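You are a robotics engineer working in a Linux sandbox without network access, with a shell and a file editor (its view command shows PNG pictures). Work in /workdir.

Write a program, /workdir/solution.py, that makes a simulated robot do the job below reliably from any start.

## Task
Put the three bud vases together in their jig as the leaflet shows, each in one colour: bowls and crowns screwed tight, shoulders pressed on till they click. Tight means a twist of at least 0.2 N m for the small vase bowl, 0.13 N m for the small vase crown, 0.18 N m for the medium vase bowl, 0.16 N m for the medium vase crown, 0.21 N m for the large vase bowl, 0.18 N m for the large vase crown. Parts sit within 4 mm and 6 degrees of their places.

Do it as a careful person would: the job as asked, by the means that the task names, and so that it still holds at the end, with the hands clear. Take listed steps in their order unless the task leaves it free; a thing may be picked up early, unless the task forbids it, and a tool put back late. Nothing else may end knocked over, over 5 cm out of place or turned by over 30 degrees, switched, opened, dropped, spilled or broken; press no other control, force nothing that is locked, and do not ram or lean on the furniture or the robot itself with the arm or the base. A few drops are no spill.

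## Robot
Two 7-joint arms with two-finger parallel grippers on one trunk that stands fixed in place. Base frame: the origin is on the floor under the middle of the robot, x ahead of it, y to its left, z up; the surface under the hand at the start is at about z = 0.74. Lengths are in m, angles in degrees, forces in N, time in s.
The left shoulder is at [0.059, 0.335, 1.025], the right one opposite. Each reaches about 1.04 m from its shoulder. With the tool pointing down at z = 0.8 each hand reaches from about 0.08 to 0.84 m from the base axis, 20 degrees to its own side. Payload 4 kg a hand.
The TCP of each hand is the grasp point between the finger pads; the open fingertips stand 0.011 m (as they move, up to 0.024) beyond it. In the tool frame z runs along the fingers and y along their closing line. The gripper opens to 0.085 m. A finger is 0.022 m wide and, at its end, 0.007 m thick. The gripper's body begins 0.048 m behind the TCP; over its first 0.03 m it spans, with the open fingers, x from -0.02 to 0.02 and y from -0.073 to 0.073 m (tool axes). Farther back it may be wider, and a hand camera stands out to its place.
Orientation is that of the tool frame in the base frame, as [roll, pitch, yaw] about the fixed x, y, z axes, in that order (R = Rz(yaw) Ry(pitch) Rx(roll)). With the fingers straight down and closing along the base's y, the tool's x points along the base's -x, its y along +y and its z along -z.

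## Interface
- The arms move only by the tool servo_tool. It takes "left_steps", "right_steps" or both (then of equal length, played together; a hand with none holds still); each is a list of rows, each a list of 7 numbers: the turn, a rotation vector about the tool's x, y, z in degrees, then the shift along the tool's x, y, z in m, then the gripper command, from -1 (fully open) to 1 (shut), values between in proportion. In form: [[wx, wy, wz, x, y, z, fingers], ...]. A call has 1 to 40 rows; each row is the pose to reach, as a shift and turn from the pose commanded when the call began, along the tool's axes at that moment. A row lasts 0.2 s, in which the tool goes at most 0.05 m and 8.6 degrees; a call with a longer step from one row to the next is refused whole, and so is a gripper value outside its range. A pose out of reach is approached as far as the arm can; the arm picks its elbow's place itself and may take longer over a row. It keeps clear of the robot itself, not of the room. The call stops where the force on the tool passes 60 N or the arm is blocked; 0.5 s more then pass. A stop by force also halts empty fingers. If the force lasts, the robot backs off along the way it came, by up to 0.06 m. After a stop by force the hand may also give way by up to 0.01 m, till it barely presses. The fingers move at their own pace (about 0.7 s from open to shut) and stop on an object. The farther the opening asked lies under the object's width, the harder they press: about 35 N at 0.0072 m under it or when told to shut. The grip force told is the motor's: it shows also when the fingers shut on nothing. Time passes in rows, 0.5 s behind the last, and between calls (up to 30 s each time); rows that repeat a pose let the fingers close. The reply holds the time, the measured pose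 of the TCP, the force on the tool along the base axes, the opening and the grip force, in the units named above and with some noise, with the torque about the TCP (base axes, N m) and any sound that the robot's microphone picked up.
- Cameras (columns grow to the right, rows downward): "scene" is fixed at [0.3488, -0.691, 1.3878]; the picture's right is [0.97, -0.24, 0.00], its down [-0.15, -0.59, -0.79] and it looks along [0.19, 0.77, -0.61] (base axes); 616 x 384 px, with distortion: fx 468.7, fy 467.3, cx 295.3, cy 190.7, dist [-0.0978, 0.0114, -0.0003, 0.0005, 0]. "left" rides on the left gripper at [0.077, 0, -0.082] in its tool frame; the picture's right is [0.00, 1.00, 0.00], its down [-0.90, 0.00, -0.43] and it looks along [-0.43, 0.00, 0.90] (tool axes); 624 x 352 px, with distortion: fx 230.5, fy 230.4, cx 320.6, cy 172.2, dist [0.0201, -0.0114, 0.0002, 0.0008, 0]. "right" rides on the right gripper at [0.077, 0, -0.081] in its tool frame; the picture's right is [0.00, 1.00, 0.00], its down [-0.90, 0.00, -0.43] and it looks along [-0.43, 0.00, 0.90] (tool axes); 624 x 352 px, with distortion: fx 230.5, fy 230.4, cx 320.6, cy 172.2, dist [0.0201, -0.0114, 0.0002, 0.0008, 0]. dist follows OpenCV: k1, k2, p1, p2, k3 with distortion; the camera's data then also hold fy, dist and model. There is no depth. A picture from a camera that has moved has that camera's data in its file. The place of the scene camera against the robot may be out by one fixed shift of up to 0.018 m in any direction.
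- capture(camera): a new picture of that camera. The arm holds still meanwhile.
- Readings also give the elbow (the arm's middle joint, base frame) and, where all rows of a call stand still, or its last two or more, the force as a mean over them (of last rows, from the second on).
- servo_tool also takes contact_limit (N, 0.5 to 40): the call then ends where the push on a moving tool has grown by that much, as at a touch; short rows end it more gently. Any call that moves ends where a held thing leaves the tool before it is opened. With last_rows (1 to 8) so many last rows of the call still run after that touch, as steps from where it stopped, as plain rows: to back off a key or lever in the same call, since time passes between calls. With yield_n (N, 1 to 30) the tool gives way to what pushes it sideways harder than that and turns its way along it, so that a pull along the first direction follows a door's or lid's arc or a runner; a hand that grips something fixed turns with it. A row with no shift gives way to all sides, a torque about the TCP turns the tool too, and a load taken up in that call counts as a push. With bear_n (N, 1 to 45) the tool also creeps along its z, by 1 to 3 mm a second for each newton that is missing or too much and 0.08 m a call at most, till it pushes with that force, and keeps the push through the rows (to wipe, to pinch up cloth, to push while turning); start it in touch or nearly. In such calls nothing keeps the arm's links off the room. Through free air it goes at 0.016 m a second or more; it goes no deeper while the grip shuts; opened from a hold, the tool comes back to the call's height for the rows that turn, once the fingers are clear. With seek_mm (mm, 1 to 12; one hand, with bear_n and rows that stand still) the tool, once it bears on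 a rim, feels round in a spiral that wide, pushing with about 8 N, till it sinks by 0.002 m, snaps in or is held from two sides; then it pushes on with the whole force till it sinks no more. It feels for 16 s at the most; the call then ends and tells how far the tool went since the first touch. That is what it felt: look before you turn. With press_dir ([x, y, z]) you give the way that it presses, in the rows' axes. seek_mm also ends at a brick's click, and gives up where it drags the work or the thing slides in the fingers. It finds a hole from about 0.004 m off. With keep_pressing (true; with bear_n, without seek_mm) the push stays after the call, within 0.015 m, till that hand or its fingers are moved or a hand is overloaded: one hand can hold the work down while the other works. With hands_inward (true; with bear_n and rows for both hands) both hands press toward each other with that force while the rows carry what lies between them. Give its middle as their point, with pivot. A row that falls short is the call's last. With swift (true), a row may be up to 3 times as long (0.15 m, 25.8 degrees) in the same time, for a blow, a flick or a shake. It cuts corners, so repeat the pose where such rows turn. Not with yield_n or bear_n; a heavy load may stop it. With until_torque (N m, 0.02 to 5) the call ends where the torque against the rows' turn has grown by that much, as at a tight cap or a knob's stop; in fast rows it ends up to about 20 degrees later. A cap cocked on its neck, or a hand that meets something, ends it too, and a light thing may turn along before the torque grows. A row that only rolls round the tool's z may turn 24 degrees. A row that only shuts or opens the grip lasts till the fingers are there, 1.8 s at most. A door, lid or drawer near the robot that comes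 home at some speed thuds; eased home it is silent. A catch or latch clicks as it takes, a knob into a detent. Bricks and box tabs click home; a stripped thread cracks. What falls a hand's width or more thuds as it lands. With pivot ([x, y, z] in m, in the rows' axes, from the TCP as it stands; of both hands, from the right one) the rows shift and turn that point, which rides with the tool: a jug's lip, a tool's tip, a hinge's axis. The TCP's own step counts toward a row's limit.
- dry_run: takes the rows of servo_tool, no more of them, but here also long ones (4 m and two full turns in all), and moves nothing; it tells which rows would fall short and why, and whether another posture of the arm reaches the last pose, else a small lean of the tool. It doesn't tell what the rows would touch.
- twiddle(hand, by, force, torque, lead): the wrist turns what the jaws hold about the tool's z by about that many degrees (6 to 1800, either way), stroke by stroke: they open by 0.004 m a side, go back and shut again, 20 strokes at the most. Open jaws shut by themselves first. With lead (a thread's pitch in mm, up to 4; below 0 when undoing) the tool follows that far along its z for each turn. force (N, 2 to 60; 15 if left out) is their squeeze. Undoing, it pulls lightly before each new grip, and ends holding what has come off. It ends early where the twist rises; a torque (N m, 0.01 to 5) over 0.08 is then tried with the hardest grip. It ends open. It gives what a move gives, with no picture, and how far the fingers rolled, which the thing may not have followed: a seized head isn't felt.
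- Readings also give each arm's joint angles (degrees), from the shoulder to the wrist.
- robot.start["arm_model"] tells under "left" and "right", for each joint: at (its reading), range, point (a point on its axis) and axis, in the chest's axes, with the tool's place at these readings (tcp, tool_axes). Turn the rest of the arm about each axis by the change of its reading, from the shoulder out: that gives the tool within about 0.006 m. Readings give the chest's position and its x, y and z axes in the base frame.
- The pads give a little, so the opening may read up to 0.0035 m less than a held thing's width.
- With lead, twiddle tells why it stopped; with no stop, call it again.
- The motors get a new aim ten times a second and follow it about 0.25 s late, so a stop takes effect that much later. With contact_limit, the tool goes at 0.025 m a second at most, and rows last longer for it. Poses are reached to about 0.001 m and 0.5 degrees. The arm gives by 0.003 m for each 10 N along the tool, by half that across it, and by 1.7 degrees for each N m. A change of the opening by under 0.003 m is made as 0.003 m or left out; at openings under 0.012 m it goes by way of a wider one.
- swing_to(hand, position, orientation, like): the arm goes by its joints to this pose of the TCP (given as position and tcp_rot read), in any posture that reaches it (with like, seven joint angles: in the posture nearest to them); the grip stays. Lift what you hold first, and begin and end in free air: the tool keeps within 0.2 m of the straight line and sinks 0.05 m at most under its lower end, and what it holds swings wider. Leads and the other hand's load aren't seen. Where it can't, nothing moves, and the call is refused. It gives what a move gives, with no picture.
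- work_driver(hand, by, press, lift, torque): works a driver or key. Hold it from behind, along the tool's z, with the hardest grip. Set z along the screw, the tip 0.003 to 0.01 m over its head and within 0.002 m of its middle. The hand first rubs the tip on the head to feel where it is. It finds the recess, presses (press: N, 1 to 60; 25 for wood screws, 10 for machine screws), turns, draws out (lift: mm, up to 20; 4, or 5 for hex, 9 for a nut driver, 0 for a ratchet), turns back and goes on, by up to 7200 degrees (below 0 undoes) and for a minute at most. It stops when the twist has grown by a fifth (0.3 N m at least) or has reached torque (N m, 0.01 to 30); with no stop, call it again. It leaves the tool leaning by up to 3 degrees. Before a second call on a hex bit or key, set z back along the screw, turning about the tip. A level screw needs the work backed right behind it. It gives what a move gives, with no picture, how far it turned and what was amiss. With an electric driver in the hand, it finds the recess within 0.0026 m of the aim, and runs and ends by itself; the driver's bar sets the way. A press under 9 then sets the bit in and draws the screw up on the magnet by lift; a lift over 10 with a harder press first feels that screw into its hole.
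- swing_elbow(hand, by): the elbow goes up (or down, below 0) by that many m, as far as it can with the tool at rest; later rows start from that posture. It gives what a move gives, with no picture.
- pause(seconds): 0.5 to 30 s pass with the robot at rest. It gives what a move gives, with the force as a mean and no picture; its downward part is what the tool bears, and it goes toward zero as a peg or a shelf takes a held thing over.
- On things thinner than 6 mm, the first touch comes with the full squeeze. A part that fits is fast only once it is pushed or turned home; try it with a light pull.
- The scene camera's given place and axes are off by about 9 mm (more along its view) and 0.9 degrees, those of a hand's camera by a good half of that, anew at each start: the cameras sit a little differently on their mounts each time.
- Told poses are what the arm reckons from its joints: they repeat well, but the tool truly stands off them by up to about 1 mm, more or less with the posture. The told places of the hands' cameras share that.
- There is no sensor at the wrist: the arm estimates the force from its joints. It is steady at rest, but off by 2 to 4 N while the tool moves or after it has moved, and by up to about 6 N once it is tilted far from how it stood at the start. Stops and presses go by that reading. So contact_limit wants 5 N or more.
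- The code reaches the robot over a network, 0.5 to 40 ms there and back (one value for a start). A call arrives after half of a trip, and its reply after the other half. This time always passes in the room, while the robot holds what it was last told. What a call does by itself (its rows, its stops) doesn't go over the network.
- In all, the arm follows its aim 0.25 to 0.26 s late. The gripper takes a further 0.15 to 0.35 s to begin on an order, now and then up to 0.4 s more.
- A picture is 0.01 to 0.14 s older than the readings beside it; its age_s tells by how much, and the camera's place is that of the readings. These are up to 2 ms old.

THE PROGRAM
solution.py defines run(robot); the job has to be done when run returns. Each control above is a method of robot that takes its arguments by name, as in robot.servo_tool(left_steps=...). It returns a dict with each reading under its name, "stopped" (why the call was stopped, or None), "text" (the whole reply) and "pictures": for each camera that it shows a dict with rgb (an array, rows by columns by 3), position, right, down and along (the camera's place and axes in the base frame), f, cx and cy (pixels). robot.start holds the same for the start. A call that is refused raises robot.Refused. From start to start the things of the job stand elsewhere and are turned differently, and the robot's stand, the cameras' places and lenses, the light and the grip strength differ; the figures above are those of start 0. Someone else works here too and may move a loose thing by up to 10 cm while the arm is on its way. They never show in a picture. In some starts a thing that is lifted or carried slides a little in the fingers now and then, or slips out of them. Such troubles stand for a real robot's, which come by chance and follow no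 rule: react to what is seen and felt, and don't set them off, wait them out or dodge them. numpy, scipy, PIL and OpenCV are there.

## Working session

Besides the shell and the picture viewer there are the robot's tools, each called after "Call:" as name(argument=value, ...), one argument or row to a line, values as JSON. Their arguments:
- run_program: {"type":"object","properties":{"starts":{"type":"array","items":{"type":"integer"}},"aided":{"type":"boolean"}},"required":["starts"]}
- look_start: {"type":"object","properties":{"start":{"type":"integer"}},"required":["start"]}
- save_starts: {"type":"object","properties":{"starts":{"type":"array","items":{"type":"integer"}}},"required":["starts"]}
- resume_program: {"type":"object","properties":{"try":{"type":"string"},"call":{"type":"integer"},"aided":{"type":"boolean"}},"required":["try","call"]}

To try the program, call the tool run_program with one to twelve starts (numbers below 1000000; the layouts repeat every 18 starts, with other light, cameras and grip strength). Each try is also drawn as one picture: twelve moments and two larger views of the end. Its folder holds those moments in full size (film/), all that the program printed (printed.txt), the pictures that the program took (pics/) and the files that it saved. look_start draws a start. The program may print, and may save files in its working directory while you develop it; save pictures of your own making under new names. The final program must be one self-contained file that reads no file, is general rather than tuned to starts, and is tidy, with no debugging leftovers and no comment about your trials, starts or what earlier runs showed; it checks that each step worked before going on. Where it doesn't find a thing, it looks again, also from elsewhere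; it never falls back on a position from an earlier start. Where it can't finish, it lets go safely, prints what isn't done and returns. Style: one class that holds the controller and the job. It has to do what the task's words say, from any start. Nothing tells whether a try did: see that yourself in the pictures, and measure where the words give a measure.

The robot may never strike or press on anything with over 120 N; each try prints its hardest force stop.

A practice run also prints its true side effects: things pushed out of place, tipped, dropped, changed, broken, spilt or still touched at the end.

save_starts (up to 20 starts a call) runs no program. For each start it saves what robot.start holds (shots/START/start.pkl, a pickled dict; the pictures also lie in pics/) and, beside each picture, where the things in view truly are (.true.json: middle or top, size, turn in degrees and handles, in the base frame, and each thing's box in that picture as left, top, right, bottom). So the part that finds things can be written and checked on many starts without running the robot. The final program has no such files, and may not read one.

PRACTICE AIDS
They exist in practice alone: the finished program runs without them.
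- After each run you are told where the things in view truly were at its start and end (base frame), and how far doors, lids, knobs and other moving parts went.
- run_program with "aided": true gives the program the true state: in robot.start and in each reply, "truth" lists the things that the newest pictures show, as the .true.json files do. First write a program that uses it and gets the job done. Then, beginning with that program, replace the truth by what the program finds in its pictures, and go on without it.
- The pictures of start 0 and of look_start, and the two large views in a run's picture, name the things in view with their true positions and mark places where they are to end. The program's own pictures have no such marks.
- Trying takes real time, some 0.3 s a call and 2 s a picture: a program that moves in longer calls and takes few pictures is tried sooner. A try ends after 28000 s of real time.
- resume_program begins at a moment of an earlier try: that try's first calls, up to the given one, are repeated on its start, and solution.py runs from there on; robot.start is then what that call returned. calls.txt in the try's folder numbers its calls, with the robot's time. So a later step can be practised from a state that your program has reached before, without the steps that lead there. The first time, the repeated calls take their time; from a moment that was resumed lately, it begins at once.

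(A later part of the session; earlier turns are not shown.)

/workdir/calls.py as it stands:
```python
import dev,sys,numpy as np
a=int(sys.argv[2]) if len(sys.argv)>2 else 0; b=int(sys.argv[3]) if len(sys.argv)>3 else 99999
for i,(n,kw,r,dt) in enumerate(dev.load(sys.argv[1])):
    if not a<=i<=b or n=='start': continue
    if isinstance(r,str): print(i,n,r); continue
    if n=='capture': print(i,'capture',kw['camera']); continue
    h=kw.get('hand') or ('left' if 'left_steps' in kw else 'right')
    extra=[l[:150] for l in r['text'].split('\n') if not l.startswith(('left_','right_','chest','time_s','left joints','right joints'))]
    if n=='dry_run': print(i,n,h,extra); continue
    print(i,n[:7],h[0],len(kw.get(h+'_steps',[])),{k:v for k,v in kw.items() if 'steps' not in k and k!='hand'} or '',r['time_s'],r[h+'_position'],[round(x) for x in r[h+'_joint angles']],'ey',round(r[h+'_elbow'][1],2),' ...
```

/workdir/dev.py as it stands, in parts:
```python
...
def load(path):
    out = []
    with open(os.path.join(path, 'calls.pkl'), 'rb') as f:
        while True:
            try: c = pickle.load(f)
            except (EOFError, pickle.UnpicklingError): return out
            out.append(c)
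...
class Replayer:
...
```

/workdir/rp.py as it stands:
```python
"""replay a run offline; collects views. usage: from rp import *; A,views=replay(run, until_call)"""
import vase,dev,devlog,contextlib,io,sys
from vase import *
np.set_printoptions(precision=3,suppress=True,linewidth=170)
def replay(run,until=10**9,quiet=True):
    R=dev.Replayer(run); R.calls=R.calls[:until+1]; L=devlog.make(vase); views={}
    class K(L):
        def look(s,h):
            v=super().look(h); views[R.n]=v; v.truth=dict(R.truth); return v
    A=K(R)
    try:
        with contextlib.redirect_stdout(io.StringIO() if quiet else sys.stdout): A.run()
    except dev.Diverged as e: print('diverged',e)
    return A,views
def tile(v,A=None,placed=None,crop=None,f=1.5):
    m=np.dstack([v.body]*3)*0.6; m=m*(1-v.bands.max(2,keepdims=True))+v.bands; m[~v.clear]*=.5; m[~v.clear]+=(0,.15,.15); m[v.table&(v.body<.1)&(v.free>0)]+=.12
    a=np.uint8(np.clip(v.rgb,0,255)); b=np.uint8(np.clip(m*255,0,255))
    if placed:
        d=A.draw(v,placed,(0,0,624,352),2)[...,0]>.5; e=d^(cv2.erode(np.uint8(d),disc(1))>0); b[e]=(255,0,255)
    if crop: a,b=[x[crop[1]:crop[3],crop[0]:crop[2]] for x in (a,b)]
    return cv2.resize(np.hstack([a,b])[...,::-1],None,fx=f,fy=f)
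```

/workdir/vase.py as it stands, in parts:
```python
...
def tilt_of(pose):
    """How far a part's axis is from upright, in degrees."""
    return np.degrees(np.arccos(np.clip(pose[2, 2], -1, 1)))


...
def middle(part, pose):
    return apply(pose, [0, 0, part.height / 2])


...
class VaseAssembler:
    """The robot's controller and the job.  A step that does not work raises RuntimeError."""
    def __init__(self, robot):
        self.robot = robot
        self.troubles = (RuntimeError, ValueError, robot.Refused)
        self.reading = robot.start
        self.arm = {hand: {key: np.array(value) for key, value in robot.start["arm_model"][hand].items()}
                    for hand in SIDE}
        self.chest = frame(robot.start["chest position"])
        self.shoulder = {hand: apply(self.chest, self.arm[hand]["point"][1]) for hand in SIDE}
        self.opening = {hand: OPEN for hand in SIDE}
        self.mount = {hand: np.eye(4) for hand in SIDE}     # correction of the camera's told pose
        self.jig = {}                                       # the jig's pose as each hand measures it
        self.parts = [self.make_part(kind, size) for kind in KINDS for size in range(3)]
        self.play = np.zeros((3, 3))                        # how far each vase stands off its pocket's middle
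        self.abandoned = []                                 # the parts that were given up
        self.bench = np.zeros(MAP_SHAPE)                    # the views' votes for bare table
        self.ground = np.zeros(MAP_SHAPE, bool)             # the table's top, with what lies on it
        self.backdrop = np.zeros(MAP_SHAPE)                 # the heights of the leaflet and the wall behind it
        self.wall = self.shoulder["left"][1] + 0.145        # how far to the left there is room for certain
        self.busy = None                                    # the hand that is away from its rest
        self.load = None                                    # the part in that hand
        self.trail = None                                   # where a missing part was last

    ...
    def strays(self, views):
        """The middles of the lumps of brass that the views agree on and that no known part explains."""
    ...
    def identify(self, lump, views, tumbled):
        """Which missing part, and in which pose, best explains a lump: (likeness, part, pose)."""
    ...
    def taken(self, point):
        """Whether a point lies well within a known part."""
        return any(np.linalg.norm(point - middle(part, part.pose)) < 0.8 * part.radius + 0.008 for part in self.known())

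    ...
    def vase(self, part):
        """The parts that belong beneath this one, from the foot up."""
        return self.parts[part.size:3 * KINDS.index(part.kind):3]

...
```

View /workdir/v/s2.png

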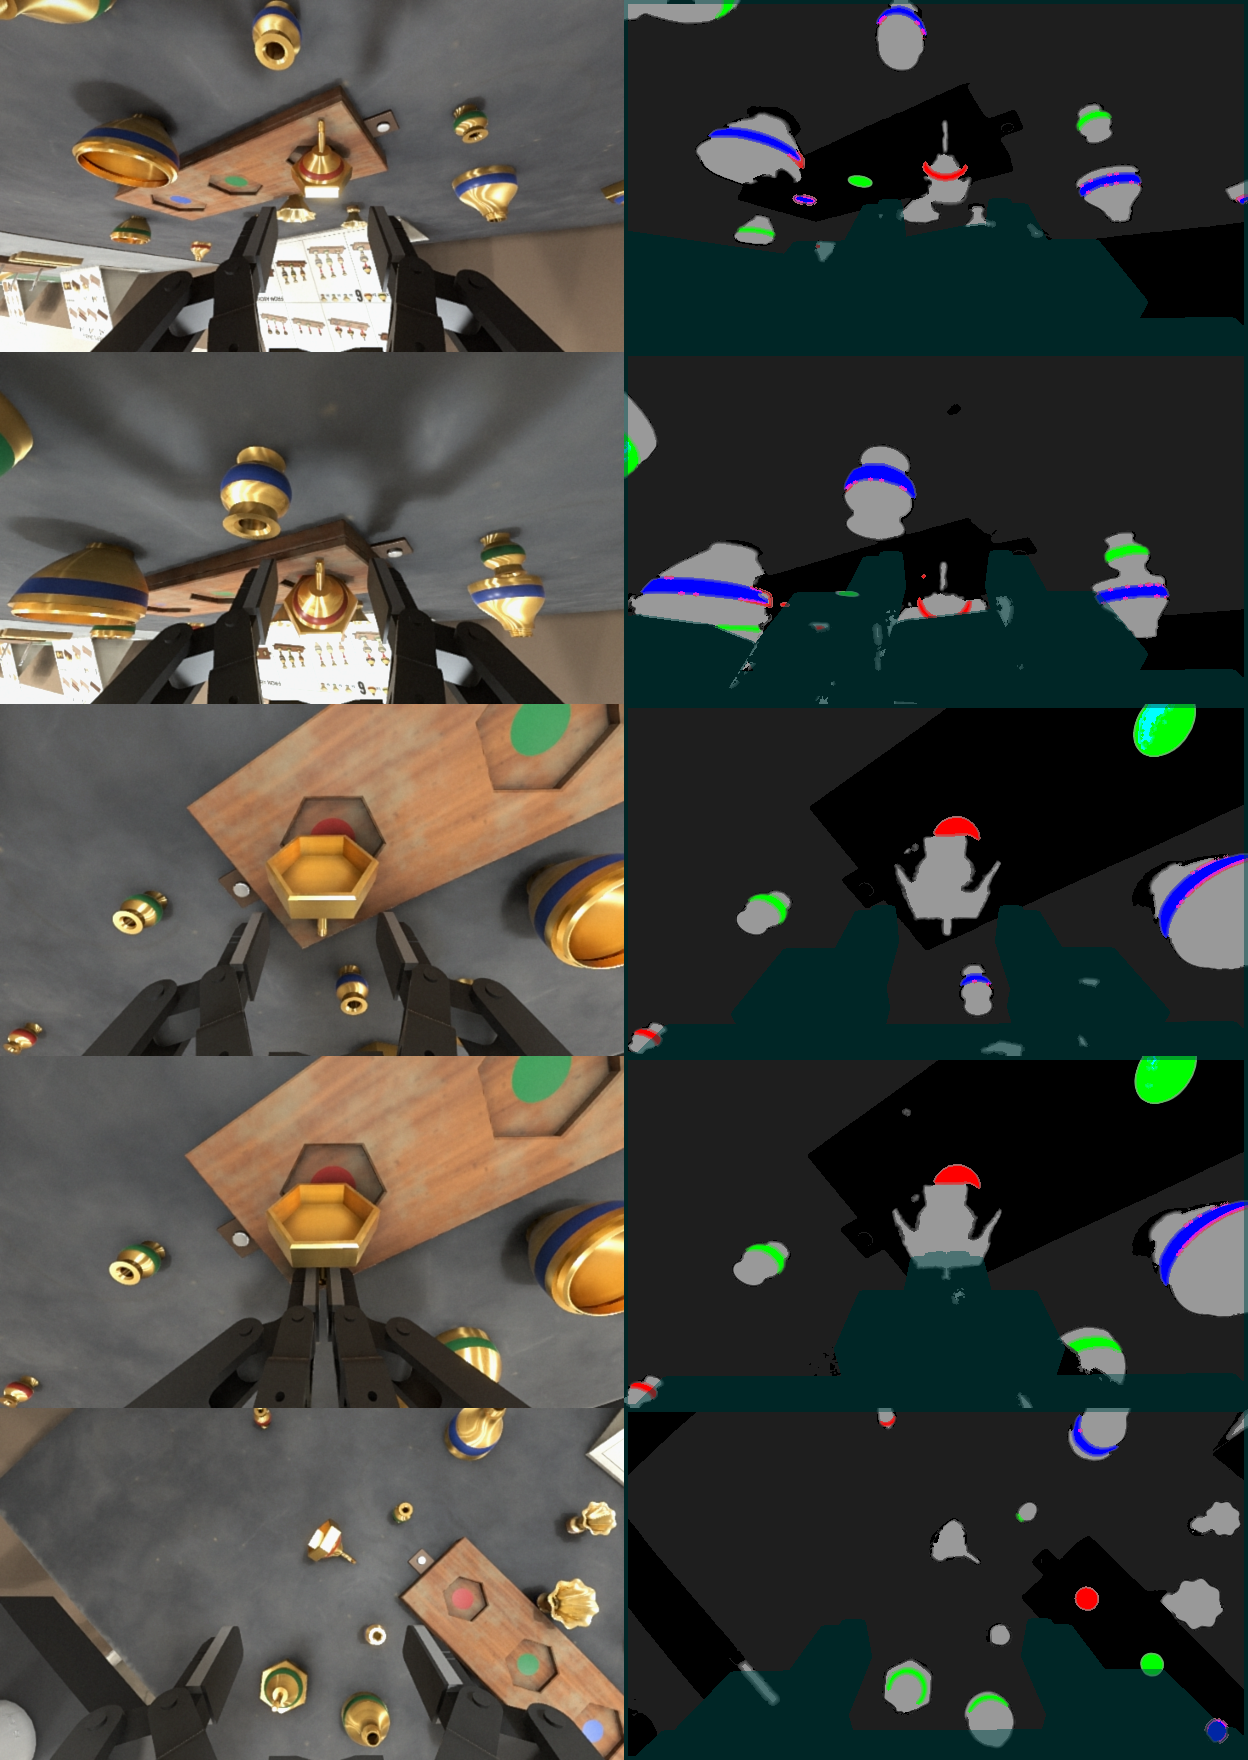

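View /workdir/v/s3.png

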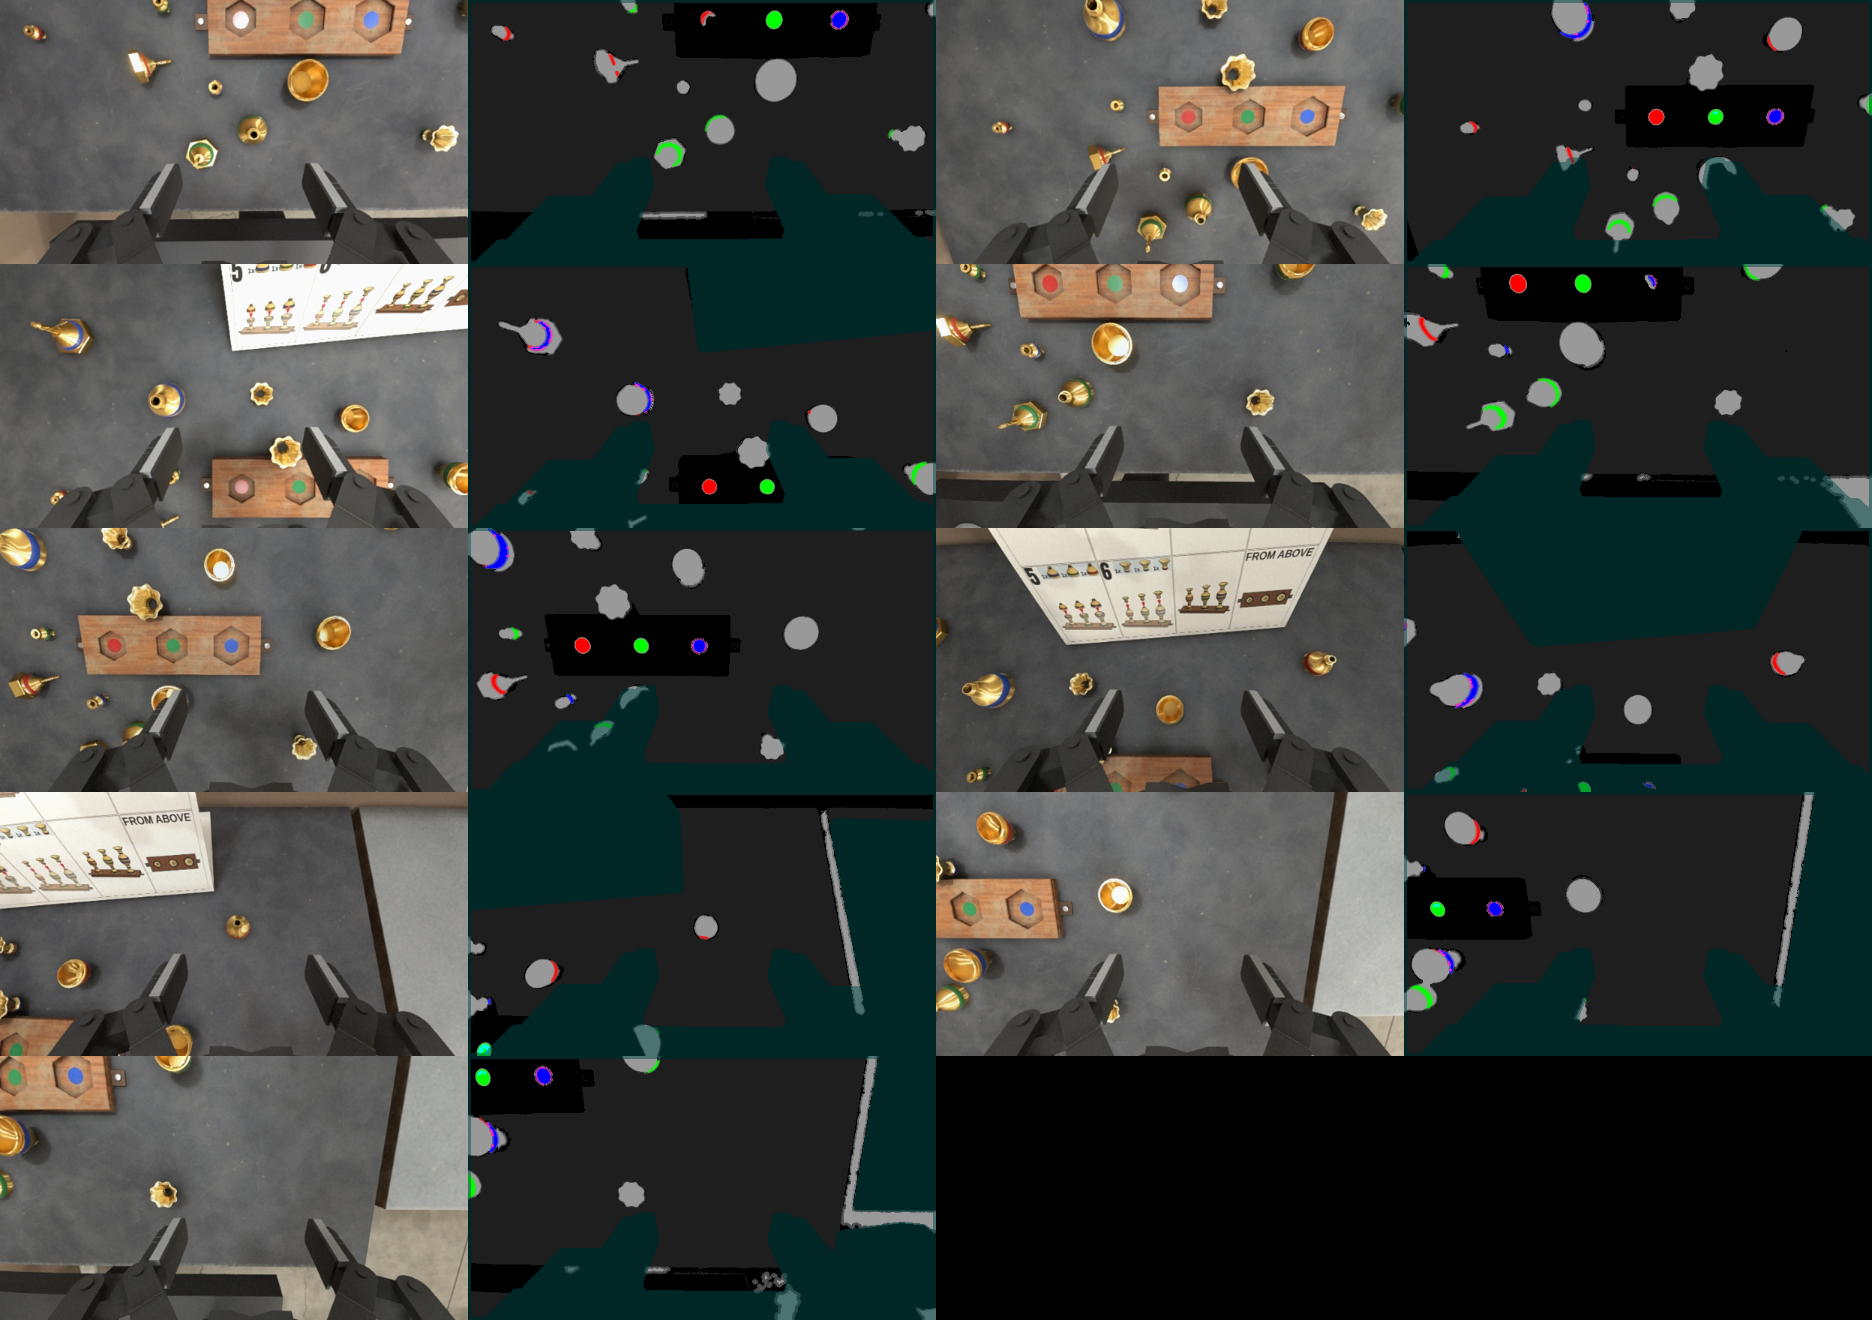

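View /workdir/v/s4.png

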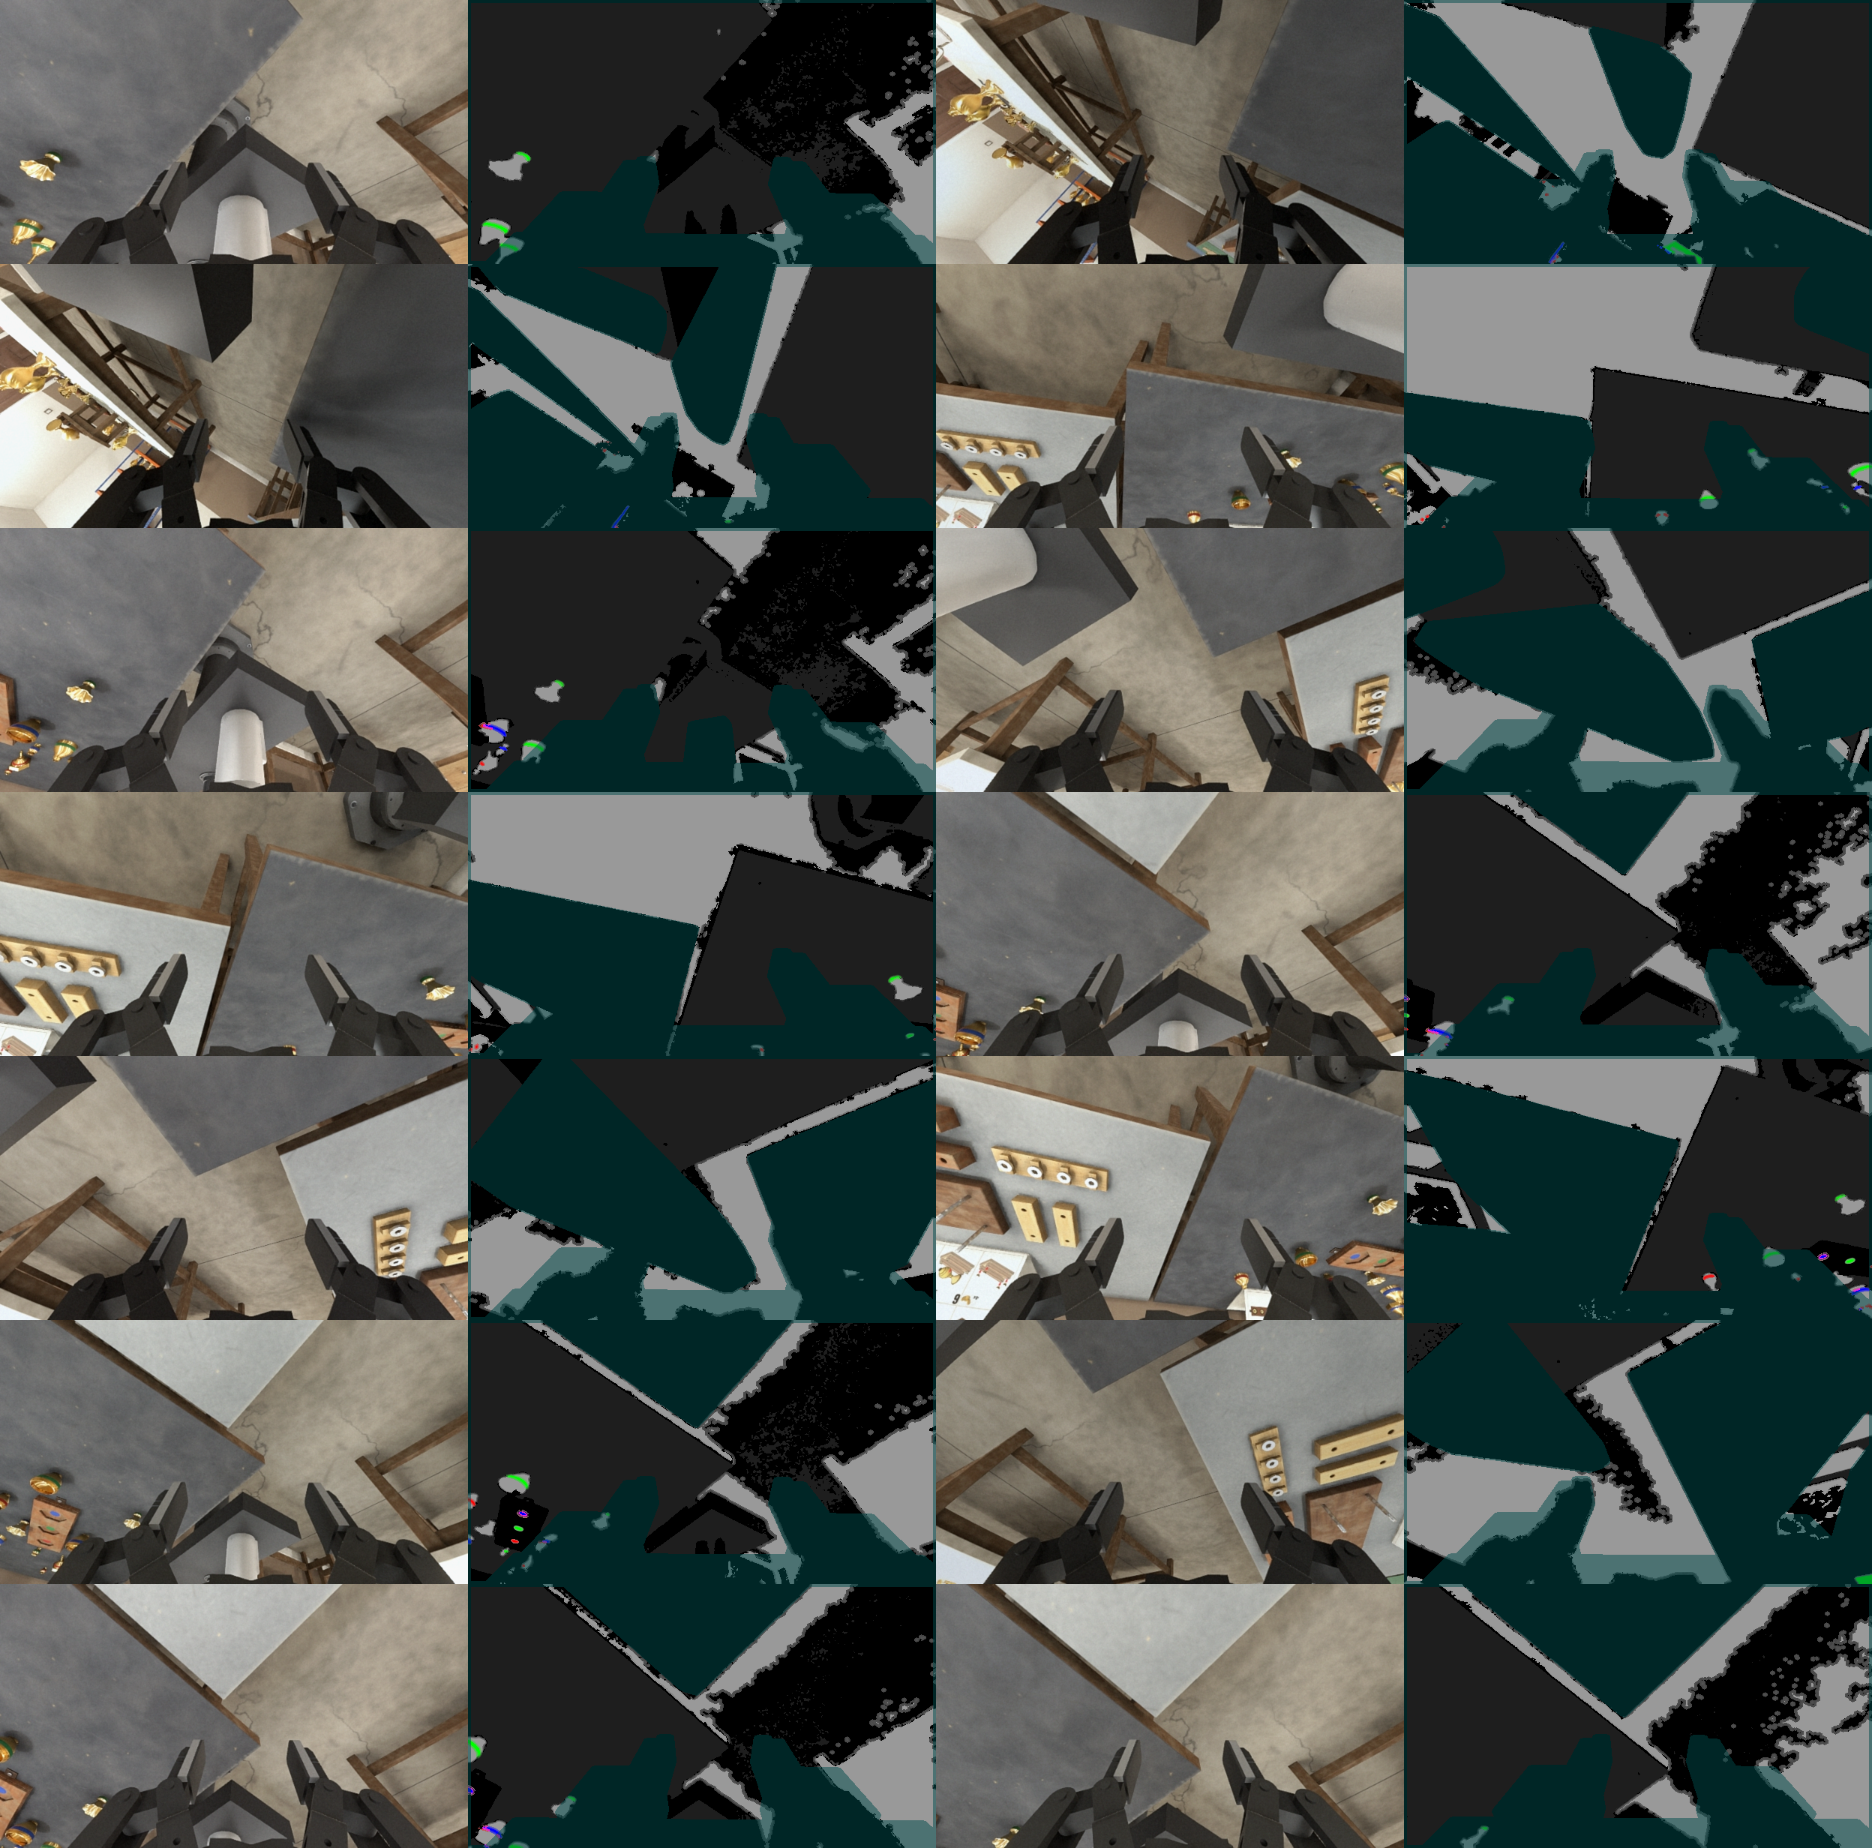

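```bash
cd /workdir && python3 calls.py runs/024_start110 126 153 | cut -c1-220; cat > st110.py <<'E'
import pickle, vase, dev
from vase import *
np.set_printoptions(precision=3,suppress=True,linewidth=170)
def restore(path,run):
    views,state=pickle.load(open(path,'rb'))
    R=dev.Replayer(run); A=vase.VaseAssembler(R); vars(A).update(state)
    return A,views
E
cat > t22.py <<'E'
from st110 import *
import time
A,views=restore('v/r110.pkl','runs/024_start110')
p=A.parts[0]; p.pose=None
vs=[views[n] for n in views if 143<n<=163]
print(views[145].truth[p.name])
for l in A.strays(vs)[:7]:
    for tb in (False,True):
        t=time.time(); k,part,pose=A.identify(l,vs,tb); print(l,tb,'%.2f'%k,middle(part,pose),'%.0f'%tilt_of(pose),'%.0fs'%(time.time()-t))
E
python3 t22.py
```

```text
126 capture left
127 servo_t l 20  323.1 [0.5258, 0.1076, 0.8356] [-8, 60, -68, 87, 58, 72, -38] ey 0.39 w 0.06 Fz -0.2 
128 capture left
129 servo_t l 3  324.3 [0.5259, 0.1076, 0.8357] [-8, 60, -68, 87, 58, 72, -38] ey 0.39 w 0.06 Fz -0.2 
130 servo_t l 12 {'contact_limit': 9} 327.3 [0.5263, 0.107, 0.7811] [-7, 65, -64, 90, 62, 67, -41] ey 0.38 w 0.06 Fz 2.3 
131 capture left
132 servo_t l 3  328.5 [0.5257, 0.1084, 0.7812] [-7, 65, -64, 90, 62, 67, -40] ey 0.39 w 0.06 Fz 0.1 
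133 servo_t l 2  329.4 [0.5258, 0.1084, 0.7813] [-7, 65, -64, 90, 62, 67, -40] ey 0.38 w 0.06 Fz 0.4 
134 servo_t l 2  330.3 [0.5258, 0.1071, 0.7811] [-7, 64, -64, 90, 62, 67, -41] ey 0.38 w 0.06 Fz -0.6 
135 servo_t l 2  331.2 [0.525, 0.1084, 0.781] [-7, 65, -64, 90, 62, 67, -40] ey 0.39 w 0.06 Fz -0.9 
136 servo_t l 3  333.4 [0.5249, 0.1083, 0.781] [-7, 65, -64, 90, 62, 67, -40] ey 0.39 w 0.0047 Fz -0.8 
137 capture left
138 servo_t l 23  338.7 [0.5038, 0.2028, 0.7928] [-7, 46, -36, 102, 37, 45, -154] ey 0.37 w 0.0047 Fz -0.3 
139 servo_t l 13 {'contact_limit': 6} 341.8 [0.5026, 0.2032, 0.7698] [-6, 48, -35, 102, 39, 43, -156] ey 0.37 w 0.0047 Fz 1.1 
140 servo_t l 3  343.3 [0.5022, 0.2034, 0.7686] [-6, 48, -35, 103, 40, 42, -156] ey 0.37 w 0.03 Fz -0.1 
141 servo_t l 3  345.2 [0.5023, 0.2034, 0.7687] [-6, 48, -35, 103, 40, 42, -156] ey 0.37 w 0.0853 Fz -0.3 
142 servo_t l 14  349.6 [0.4303, 0.1719, 0.9026] [14, 32, -44, 114, 57, 66, -137] ey 0.28 w 0.0853 Fz 1.4 
143 capture left
144 servo_t l 10  352.6 [0.3929, 0.0813, 0.9398] [-4, 30, -67, 112, 49, 58, -88] ey 0.35 w 0.0853 Fz -1.3 
145 capture left
146 servo_t l 8  354.8 [0.5422, 0.0996, 0.9401] [-6, 42, -62, 92, 54, 65, -70] ey 0.37 w 0.0853 Fz -0.6 
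147 capture left
148 servo_t l 8  357.1 [0.6934, 0.0801, 0.9403] [2, 51, -54, 72, 63, 63, -62] ey 0.33 w 0.0853 Fz 1.2 
149 capture left
150 servo_t l 3  359.1 [0.692, 0.0801, 1.0402] [2, 47, -59, 60, 59, 75, -53] ey 0.33 w 0.0853 Fz -1.3 
151 swing_t l 0 {'position': [0.42, 0.3405263096777365, 1.04], 'orientation': [180.0, 0.0, 0.0], 'like': [-0.9363549455165402, 20.0, 0.0, 88.0, 0.0, 72.0, 0.9363549455165412]} 362.7 [0.4201, 0.3412, 1.0403] [-13, 9, -13,
152 servo_t r 16  366.6 [0.3918, -0.1201, 0.9392] [2, 17, -46, 116, 33, 46, -68] ey -0.33 w 0.0853 Fz -0.6 
153 capture right
{'name': 'small vase foot', 'centre': [0.498, 0.218, 0.753], 'size': [0.043, 0.049, 0.055], 'yaw': 2.0, 'tilt': 114, 'foot_top_z': [0.713, 0.794]}
[0.493 0.233 0.759] False 0.42 [0.492 0.245 0.767] 0 0s
[0.493 0.233 0.759] True 0.72 [0.498 0.217 0.755] 119 3s
[ 0.228 -0.49   0.766] False 0.39 [ 0.206 -0.524  0.767] 0 0s
[ 0.228 -0.49   0.766] True 0.74 [ 0.206 -0.509  0.766] 83 1s
[0.505 0.198 0.747] False 0.42 [0.493 0.244 0.767] 0 0s
[0.505 0.198 0.747] True 0.71 [0.498 0.217 0.756] 119 3s
[ 0.702 -0.614  0.759] False 0.31 [ 0.7   -0.641  0.767] 0 0s
[ 0.702 -0.614  0.759] True 0.31 [ 0.7   -0.641  0.767] 0 2s
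[ 0.452 -0.614  0.758] False 0.28 [ 0.454 -0.641  0.767] 0 0s
[ 0.452 -0.614  0.758] True 0.28 [ 0.454 -0.641  0.767] 0 1s
[ 0.523 -0.612  0.761] False 0.27 [ 0.521 -0.641  0.767] 0 0s
[ 0.523 -0.612  0.761] True 0.27 [ 0.521 -0.641  0.767] 0 2s
[ 0.568 -0.613  0.759] False 0.39 [ 0.569 -0.641  0.767] 0 0s
[ 0.568 -0.613  0.759] True 0.39 [ 0.569 -0.641  0.767] 0 1s
```

```bash
cd /workdir && cat > t21.py <<'E'
from rp import *
import pickle
A,views=replay('runs/024_start107',276)
print(sorted(views))
ims=[tile(views[n],f=.75) for n in sorted(views) if 231<n<=276]
ims+=[ims[0]*0]*(len(ims)%2)
cv2.imwrite('v/s3.png',np.vstack([np.hstack(ims[i:i+2]) for i in range(0,len(ims),2)])[:1600])
for v in views.values(): v.load=[]
pickle.dump((views,{k:v for k,v in vars(A).items() if k not in('robot','troubles','rng')}),open('v/r107.pkl','wb'))
E
time python3 t21.py; cat > t22.py <<'E'
from st110 import *
import time
A,views=restore('v/r107.pkl','runs/024_start107')
p=A.parts[5]; p.pose=None
for a,b in ((231,237),(237,243),(243,270),(270,276)):
  vs=[views[n] for n in views if a<n<=b]
  print(a,b,vs[-1].truth[p.name])
  for l in A.strays(vs)[:3]:
    for tb in (False,True):
        t=time.time(); k,part,pose=A.identify(l,vs,tb); print(l,A.taken(l),tb,'%.2f'%k,middle(part,pose),'%.0f'%tilt_of(pose),'%.0fs'%(time.time()-t))
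E
python3 t22.py
```

```text
diverged 277 servo_tool
[5, 7, 9, 11, 13, 15, 17, 19, 21, 23, 25, 28, 30, 32, 34, 36, 38, 40, 42, 44, 46, 48, 52, 55, 61, 72, 75, 81, 85, 87, 89, 91, 93, 95, 97, 100, 106, 111, 114, 120, 132, 135, 141, 144, 146, 148, 150, 153, 159, 167, 170, 173, 175, 177, 184, 187, 193, 195, 197, 206, 209, 215, 221, 224, 230, 233, 235, 237, 239, 241, 243, 246, 248, 250, 252, 254, 256, 260, 262, 264, 266, 268, 270, 272, 274, 276]
231 237 {'name': 'large vase stem', 'centre': [0.469, -0.068, 0.769], 'size': [0.023, 0.023, 0.026], 'yaw': 74.0, 'tilt': 0, 'foot_top_z': [0.756, 0.782]}
[ 0.471 -0.067  0.773] False False 0.10 [ 0.47  -0.064  0.753] 0 0s
[ 0.471 -0.067  0.773] False True 0.46 [ 0.47  -0.067  0.772] 16 1s
237 243 {'name': 'large vase stem', 'centre': [0.469, -0.068, 0.769], 'size': [0.023, 0.023, 0.026], 'yaw': 74.0, 'tilt': 0, 'foot_top_z': [0.756, 0.782]}
[ 0.47  -0.067  0.772] False False 0.01 [ 0.47  -0.067  0.753] 0 0s
[ 0.47  -0.067  0.772] False True 0.48 [ 0.47  -0.067  0.771] 0 1s
243 270 {'name': 'large vase stem', 'centre': [0.469, -0.068, 0.769], 'size': [0.023, 0.023, 0.026], 'yaw': 74.0, 'tilt': 0, 'foot_top_z': [0.756, 0.782]}
[ 0.468 -0.068  0.774] False False 0.06 [ 0.469 -0.066  0.753] 0 0s
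[ 0.468 -0.068  0.774] False True 0.54 [ 0.469 -0.067  0.77 ] 0 1s
[ 0.635 -0.661  0.758] False False -0.30 [ 0.635 -0.675  0.753] 0 0s
[ 0.635 -0.661  0.758] False True 0.21 [ 0.629 -0.656  0.772] 67 1s
[ 0.447 -0.661  0.759] False False -0.29 [ 0.447 -0.675  0.753] 0 0s
[ 0.447 -0.661  0.759] False True 0.13 [ 0.445 -0.657  0.77 ] 61 1s
270 276 {'name': 'large vase stem', 'centre': [0.469, -0.068, 0.769], 'size': [0.023, 0.023, 0.026], 'yaw': 74.0, 'tilt': 0, 'foot_top_z': [0.756, 0.782]}
[ 0.471 -0.067  0.773] False False -0.00 [ 0.47  -0.067  0.753] 0 0s
[ 0.471 -0.067  0.773] False True 0.50 [ 0.47  -0.067  0.773] 0 1s
real	1m4.603s
user	1m5.309s
sys	0m1.762s
```

View /workdir/v/s3.png

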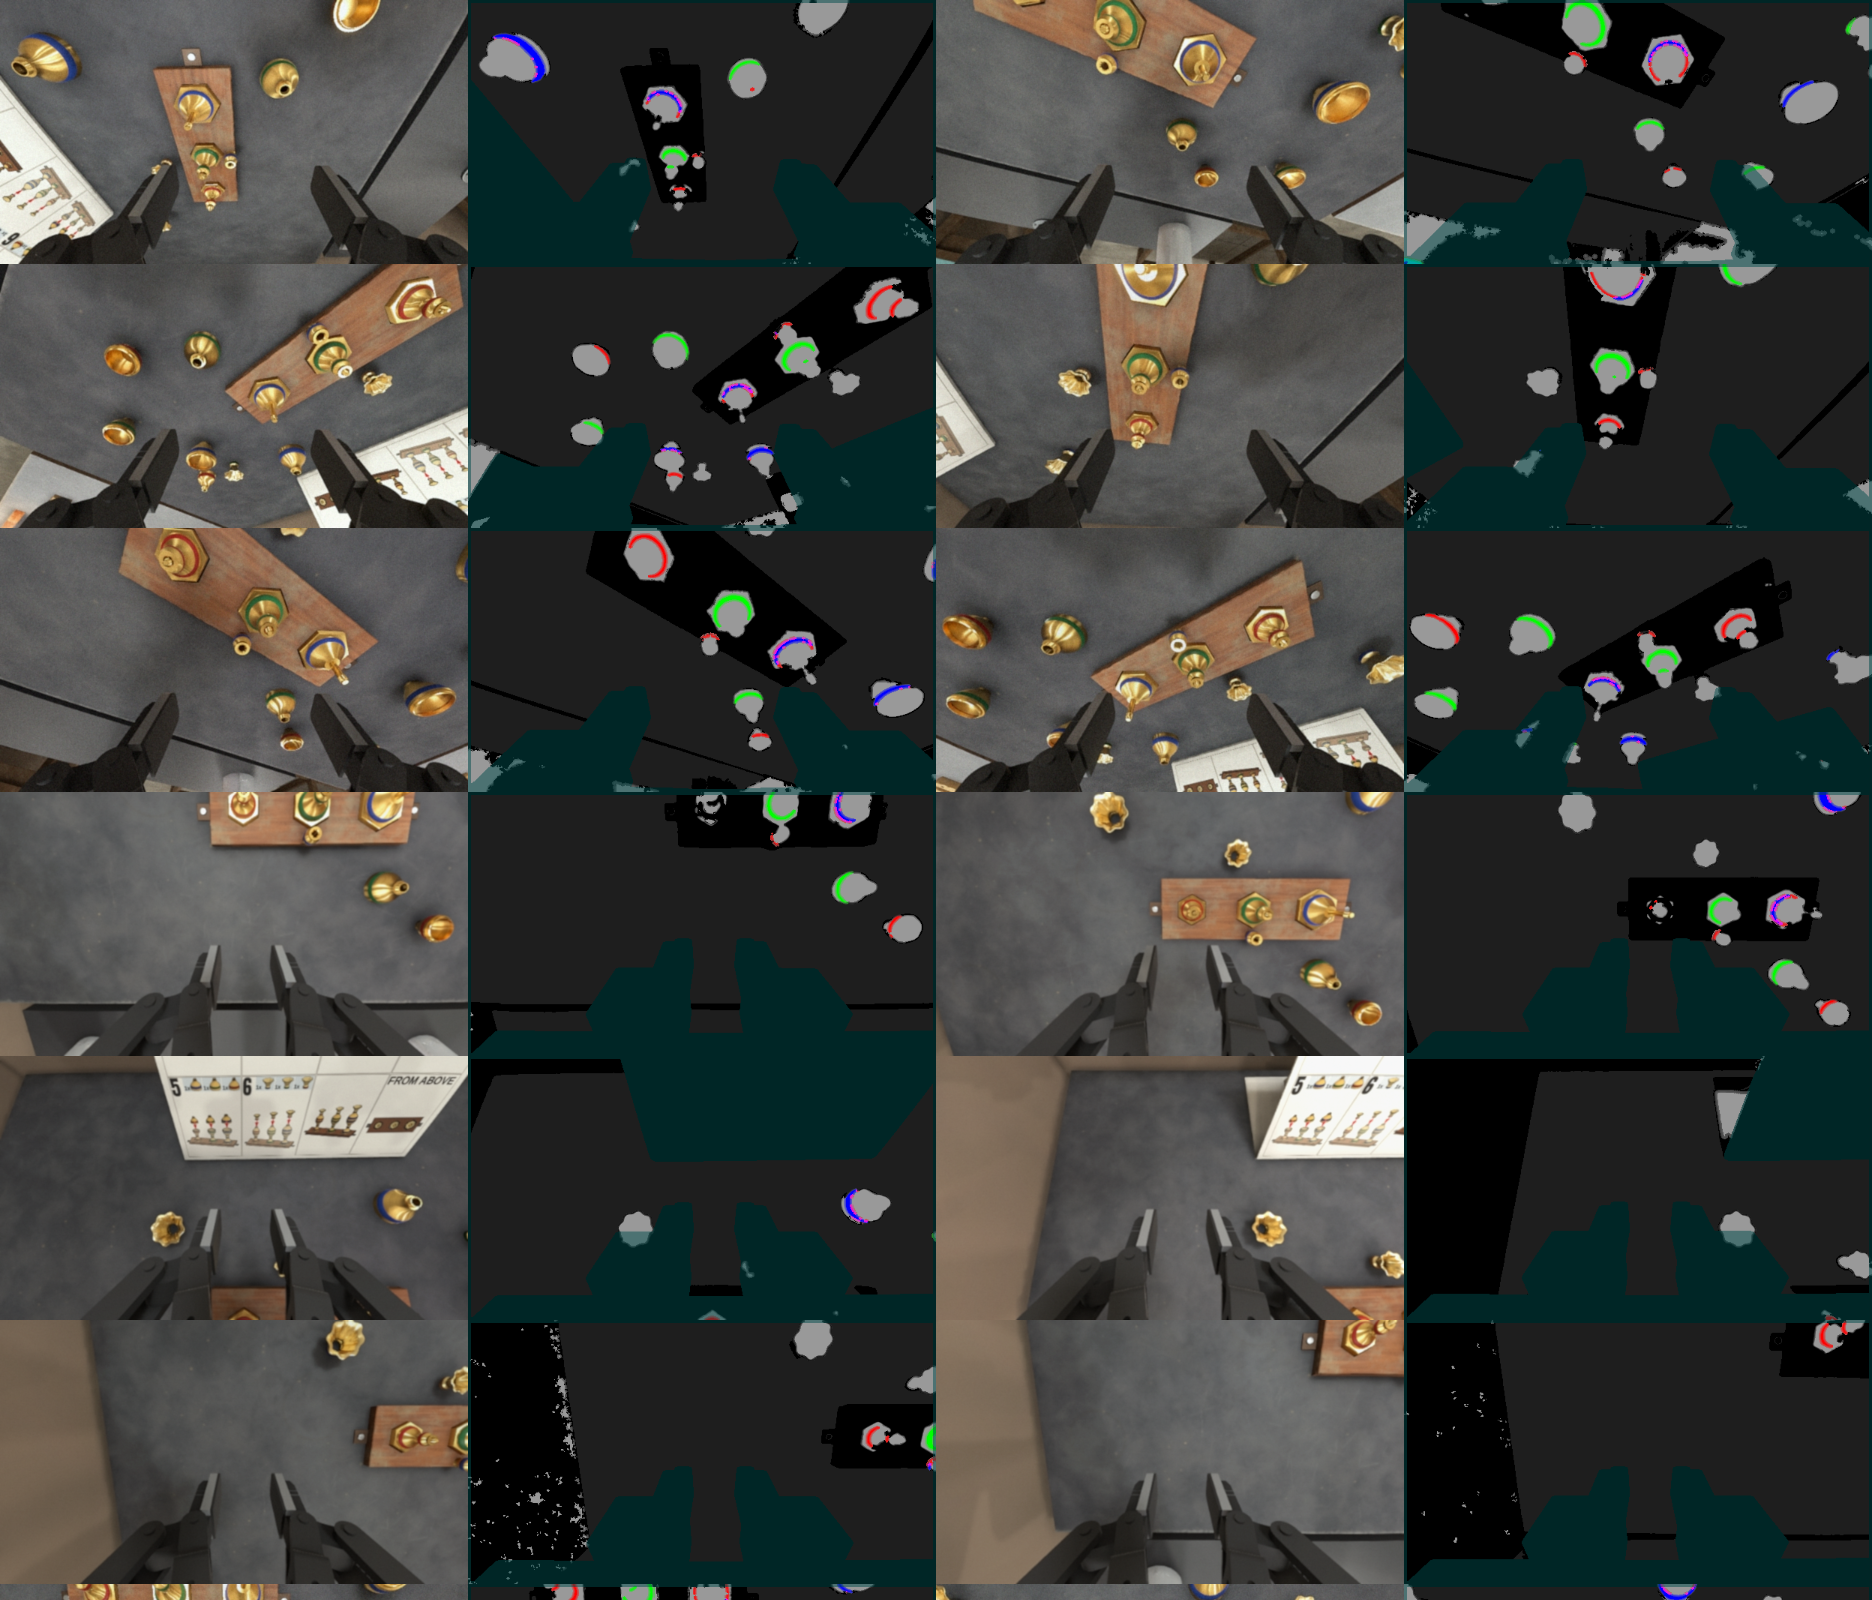

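```bash
cd /workdir && cat t17.py t18.py t19.py; ls runs; ls -la v/*.pkl; nproc; free -g
```

```text
"""collect (state, call) samples of measure/seated/confirm from a replay -> v/smp_<run>.pkl"""
from rp import *
import pickle,copy
run=sys.argv[1]; R=dev.Replayer('runs/'+run); L=devlog.make(vase); out=[]
def lite(v): return SimpleNamespace(hand=v.hand,told=v.told,lens=v.lens,tool=v.tool,width=v.width,load=[(A.parts.index(p),q) for p,q in v.load])
class K(L):
    def keep(s,what,part,views,hand=None):
        out.append(dict(what=what,n=R.n,i=s.parts.index(part),hand=hand,views=[lite(v) for v in views],jig=dict(s.jig),mount=dict(s.mount),ground=s.ground,play=s.play.copy(),poses=[p.pose for p in s.parts],load=s.load and s.parts.index(s.load),truth=R.truth.get(part.name)))
    def measure(s,hand,vase,views): s.keep('measure',vase[-1],views,hand); return super().measure(hand,vase,views)
    def confirm(s,part,view): s.keep('confirm',part,[view]); return super().confirm(part,view)
    def seated(s,part,views):
        if not out or out[-1]['n']!=R.n or out[-1]['i']!=s.parts.index(part): s.keep('seated',part,s.nearest(views,middle(part,s.seat(part))))
        return super().seated(part,views)
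A=K(R)
try:
    with contextlib.redirect_stdout(io.StringIO()): A.run()
except (dev.Diverged,devlog.Cut) as e: print('diverged',e)
pickle.dump((R.start,out),open(f'v/smp_{run}.pkl','wb')); print(run,R.n,len(out))
"""compare likeness old/new on samples"""
import sys,pickle,importlib,numpy as np; sys.path.insert(0,'v')
from types import SimpleNamespace
def ev(M,start,S):
    A=M.VaseAssembler(SimpleNamespace(start=start,Refused=KeyError)); A.jig,A.mount,A.ground,A.play=S['jig'],S['mount'],S['ground'],S['play'].copy()
    for p,q in zip(A.parts,S['poses']): p.pose=q
    A.load=A.parts[S['load']] if S['load'] else None; p=A.parts[S['i']]; V=[]
    for v in S['views']:
        v=SimpleNamespace(**vars(v)); v.load=[(A.parts[i],q) for i,q in v.load]; A.orient(v); V.append(v)
    if S['what']=='measure':
        l=A.measure(S['hand'],A.vase(p)+[p],V); e=M.middle(p,p.pose)-S['truth']['centre']; return [l,*(e[:2]*1000)],A,V
    if S['what']=='confirm':
        q,l=A.refit(p,p.pose,V); e=M.middle(p,q)-S['truth']['centre']; return [l or 0,*(e[:2]*1000)],A,V
    vase=A.vase(p)
    if not all(A.on_seat(b) for b in vase): return [0,0,0],A,V
    placed=[(b,b.pose) for b in vase]+[(p,A.seat(p))]; W=[w for w in (A.window(v,placed,A.known(p,*vase)) for v in V) if w]
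    return [A.likeness(placed,W),max(A.likeness(placed[:-1],W),-1),0],A,V
if __name__=='__main__':
    old,new=importlib.import_module('vase_022'),importlib.import_module('vase')
    for run in sys.argv[1:]:
        start,out=pickle.load(open(f'v/smp_{run}.pkl','rb'))
        for what in ('measure','confirm','seated'):
            X=[S for S in out if S['what']==what]; R=np.array([[ev(M,start,S)[0] for M in (old,new)] for S in X])
            print(run,what,len(X),'mean',R[:,:,0].mean(0).round(3),'sd',R[:,:,1:].std(0).round(2).tolist(),'changed:',[(S['n'],S['i'],r[:,:2].round(2).tolist()) for S,r in zip(X,R) if abs(r[0,0]-r[1,0])>.04],flush=True)
from t18 import *
import cv2
from rp import tile
old,new=importlib.import_module('vase_022'),importlib.import_module('vase')
start,out=pickle.load(open('v/smp_022_start10.pkl','rb')); rows=[]
for n,k in ((701,0),(701,1),(236,0),(292,0)):
    S=[S for S in out if S['n']==n][0]; ims=[]
    for M in (old,new):
        r,A,V=ev(M,start,S); v=V[k]; p=A.parts[S['i']]; c=A.project(v,A.seat(p)[:3,3]).astype(int); x=int(np.clip(c[0]-110,0,404)); y=int(np.clip(c[1]-100,0,152))
        t=tile(v,A,[(q,A.seat(q)) for q in A.vase(p)+[p]*(S['what']=='measure')],crop=(x,y,x+220,y+200),f=1.15); ims.append(t if M is old else t[:,t.shape[1]//2:])
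    rows.append(np.hstack(ims)); print(v.white,v.grey)
cv2.imwrite('v/s.png',np.vstack([np.hstack(rows[:2]),np.hstack(rows[2:])]))
002_start0
003_start0
004_start0
005_start0
006_start0
007_start0
008_start0
009_start0
010_start0
011_start1
011_start13
011_start4
012_start1
012_start13
012_start17
012_start4
013_start1
013_start12
013_start13
013_start17
013_start3
013_start5
014_start0
014_start13
014_start3
015_start0
015_start13
015_start3
016_start0
016_start1
016_start12
016_start13
016_start3
016_start5
017_start1
017_start5
018_start11
018_start12
018_start14
018_start16
019_start2
019_start4
019_start6
019_start7
020_start4
021_start4
022_start10
022_start15
022_start8
022_start9
024_start107
024_start110
024_start112
024_start117
-rw-r--r-- 1 agent agent  36887327 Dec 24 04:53 v/g_016_start0.pkl
-rw-r--r-- 1 agent agent  34846847 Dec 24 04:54 v/g_016_start1.pkl
-rw-r--r-- 1 agent agent  40017880 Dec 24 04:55 v/g_016_start13.pkl
-rw-r--r-- 1 agent agent  44682530 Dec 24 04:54 v/g_016_start3.pkl
-rw-r--r-- 1 agent agent   4514211 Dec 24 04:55 v/g_016_start5.pkl
-rw-r--r-- 1 agent agent 720965660 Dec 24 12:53 v/r107.pkl
-rw-r--r-- 1 agent agent 637462854 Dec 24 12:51 v/r110.pkl
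-rw-r--r-- 1 agent agent 316743020 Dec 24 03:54 v/r15.pkl
-rw-r--r-- 1 agent agent 159892300 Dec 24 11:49 v/smp_022_start10.pkl
-rw-r--r-- 1 agent agent  92433976 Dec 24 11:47 v/smp_022_start15.pkl
-rw-r--r-- 1 agent agent  91791315 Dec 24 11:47 v/smp_022_start8.pkl
-rw-r--r-- 1 agent agent   1755237 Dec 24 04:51 v/state1.pkl
-rw-r--r-- 1 agent agent   1755087 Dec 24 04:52 v/state5.pkl
-rw-r--r-- 1 agent agent   2831122 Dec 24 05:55 v/state_0.pkl
-rw-r--r-- 1 agent agent   2831121 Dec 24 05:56 v/state_1.pkl
-rw-r--r-- 1 agent agent   2831262 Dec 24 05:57 v/state_12.pkl
-rw-r--r-- 1 agent agent   2831119 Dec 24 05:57 v/state_13.pkl
-rw-r--r-- 1 agent agent   2831118 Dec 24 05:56 v/state_3.pkl
-rw-r--r-- 1 agent agent   2831122 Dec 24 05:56 v/state_5.pkl
-rw-r--r-- 1 agent agent  10543418 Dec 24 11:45 v/tmp.pkl
2
               total        used        free      shared  buff/cache   available
Mem:               3           0           2           0           1           3
Swap:              0           0           0
```

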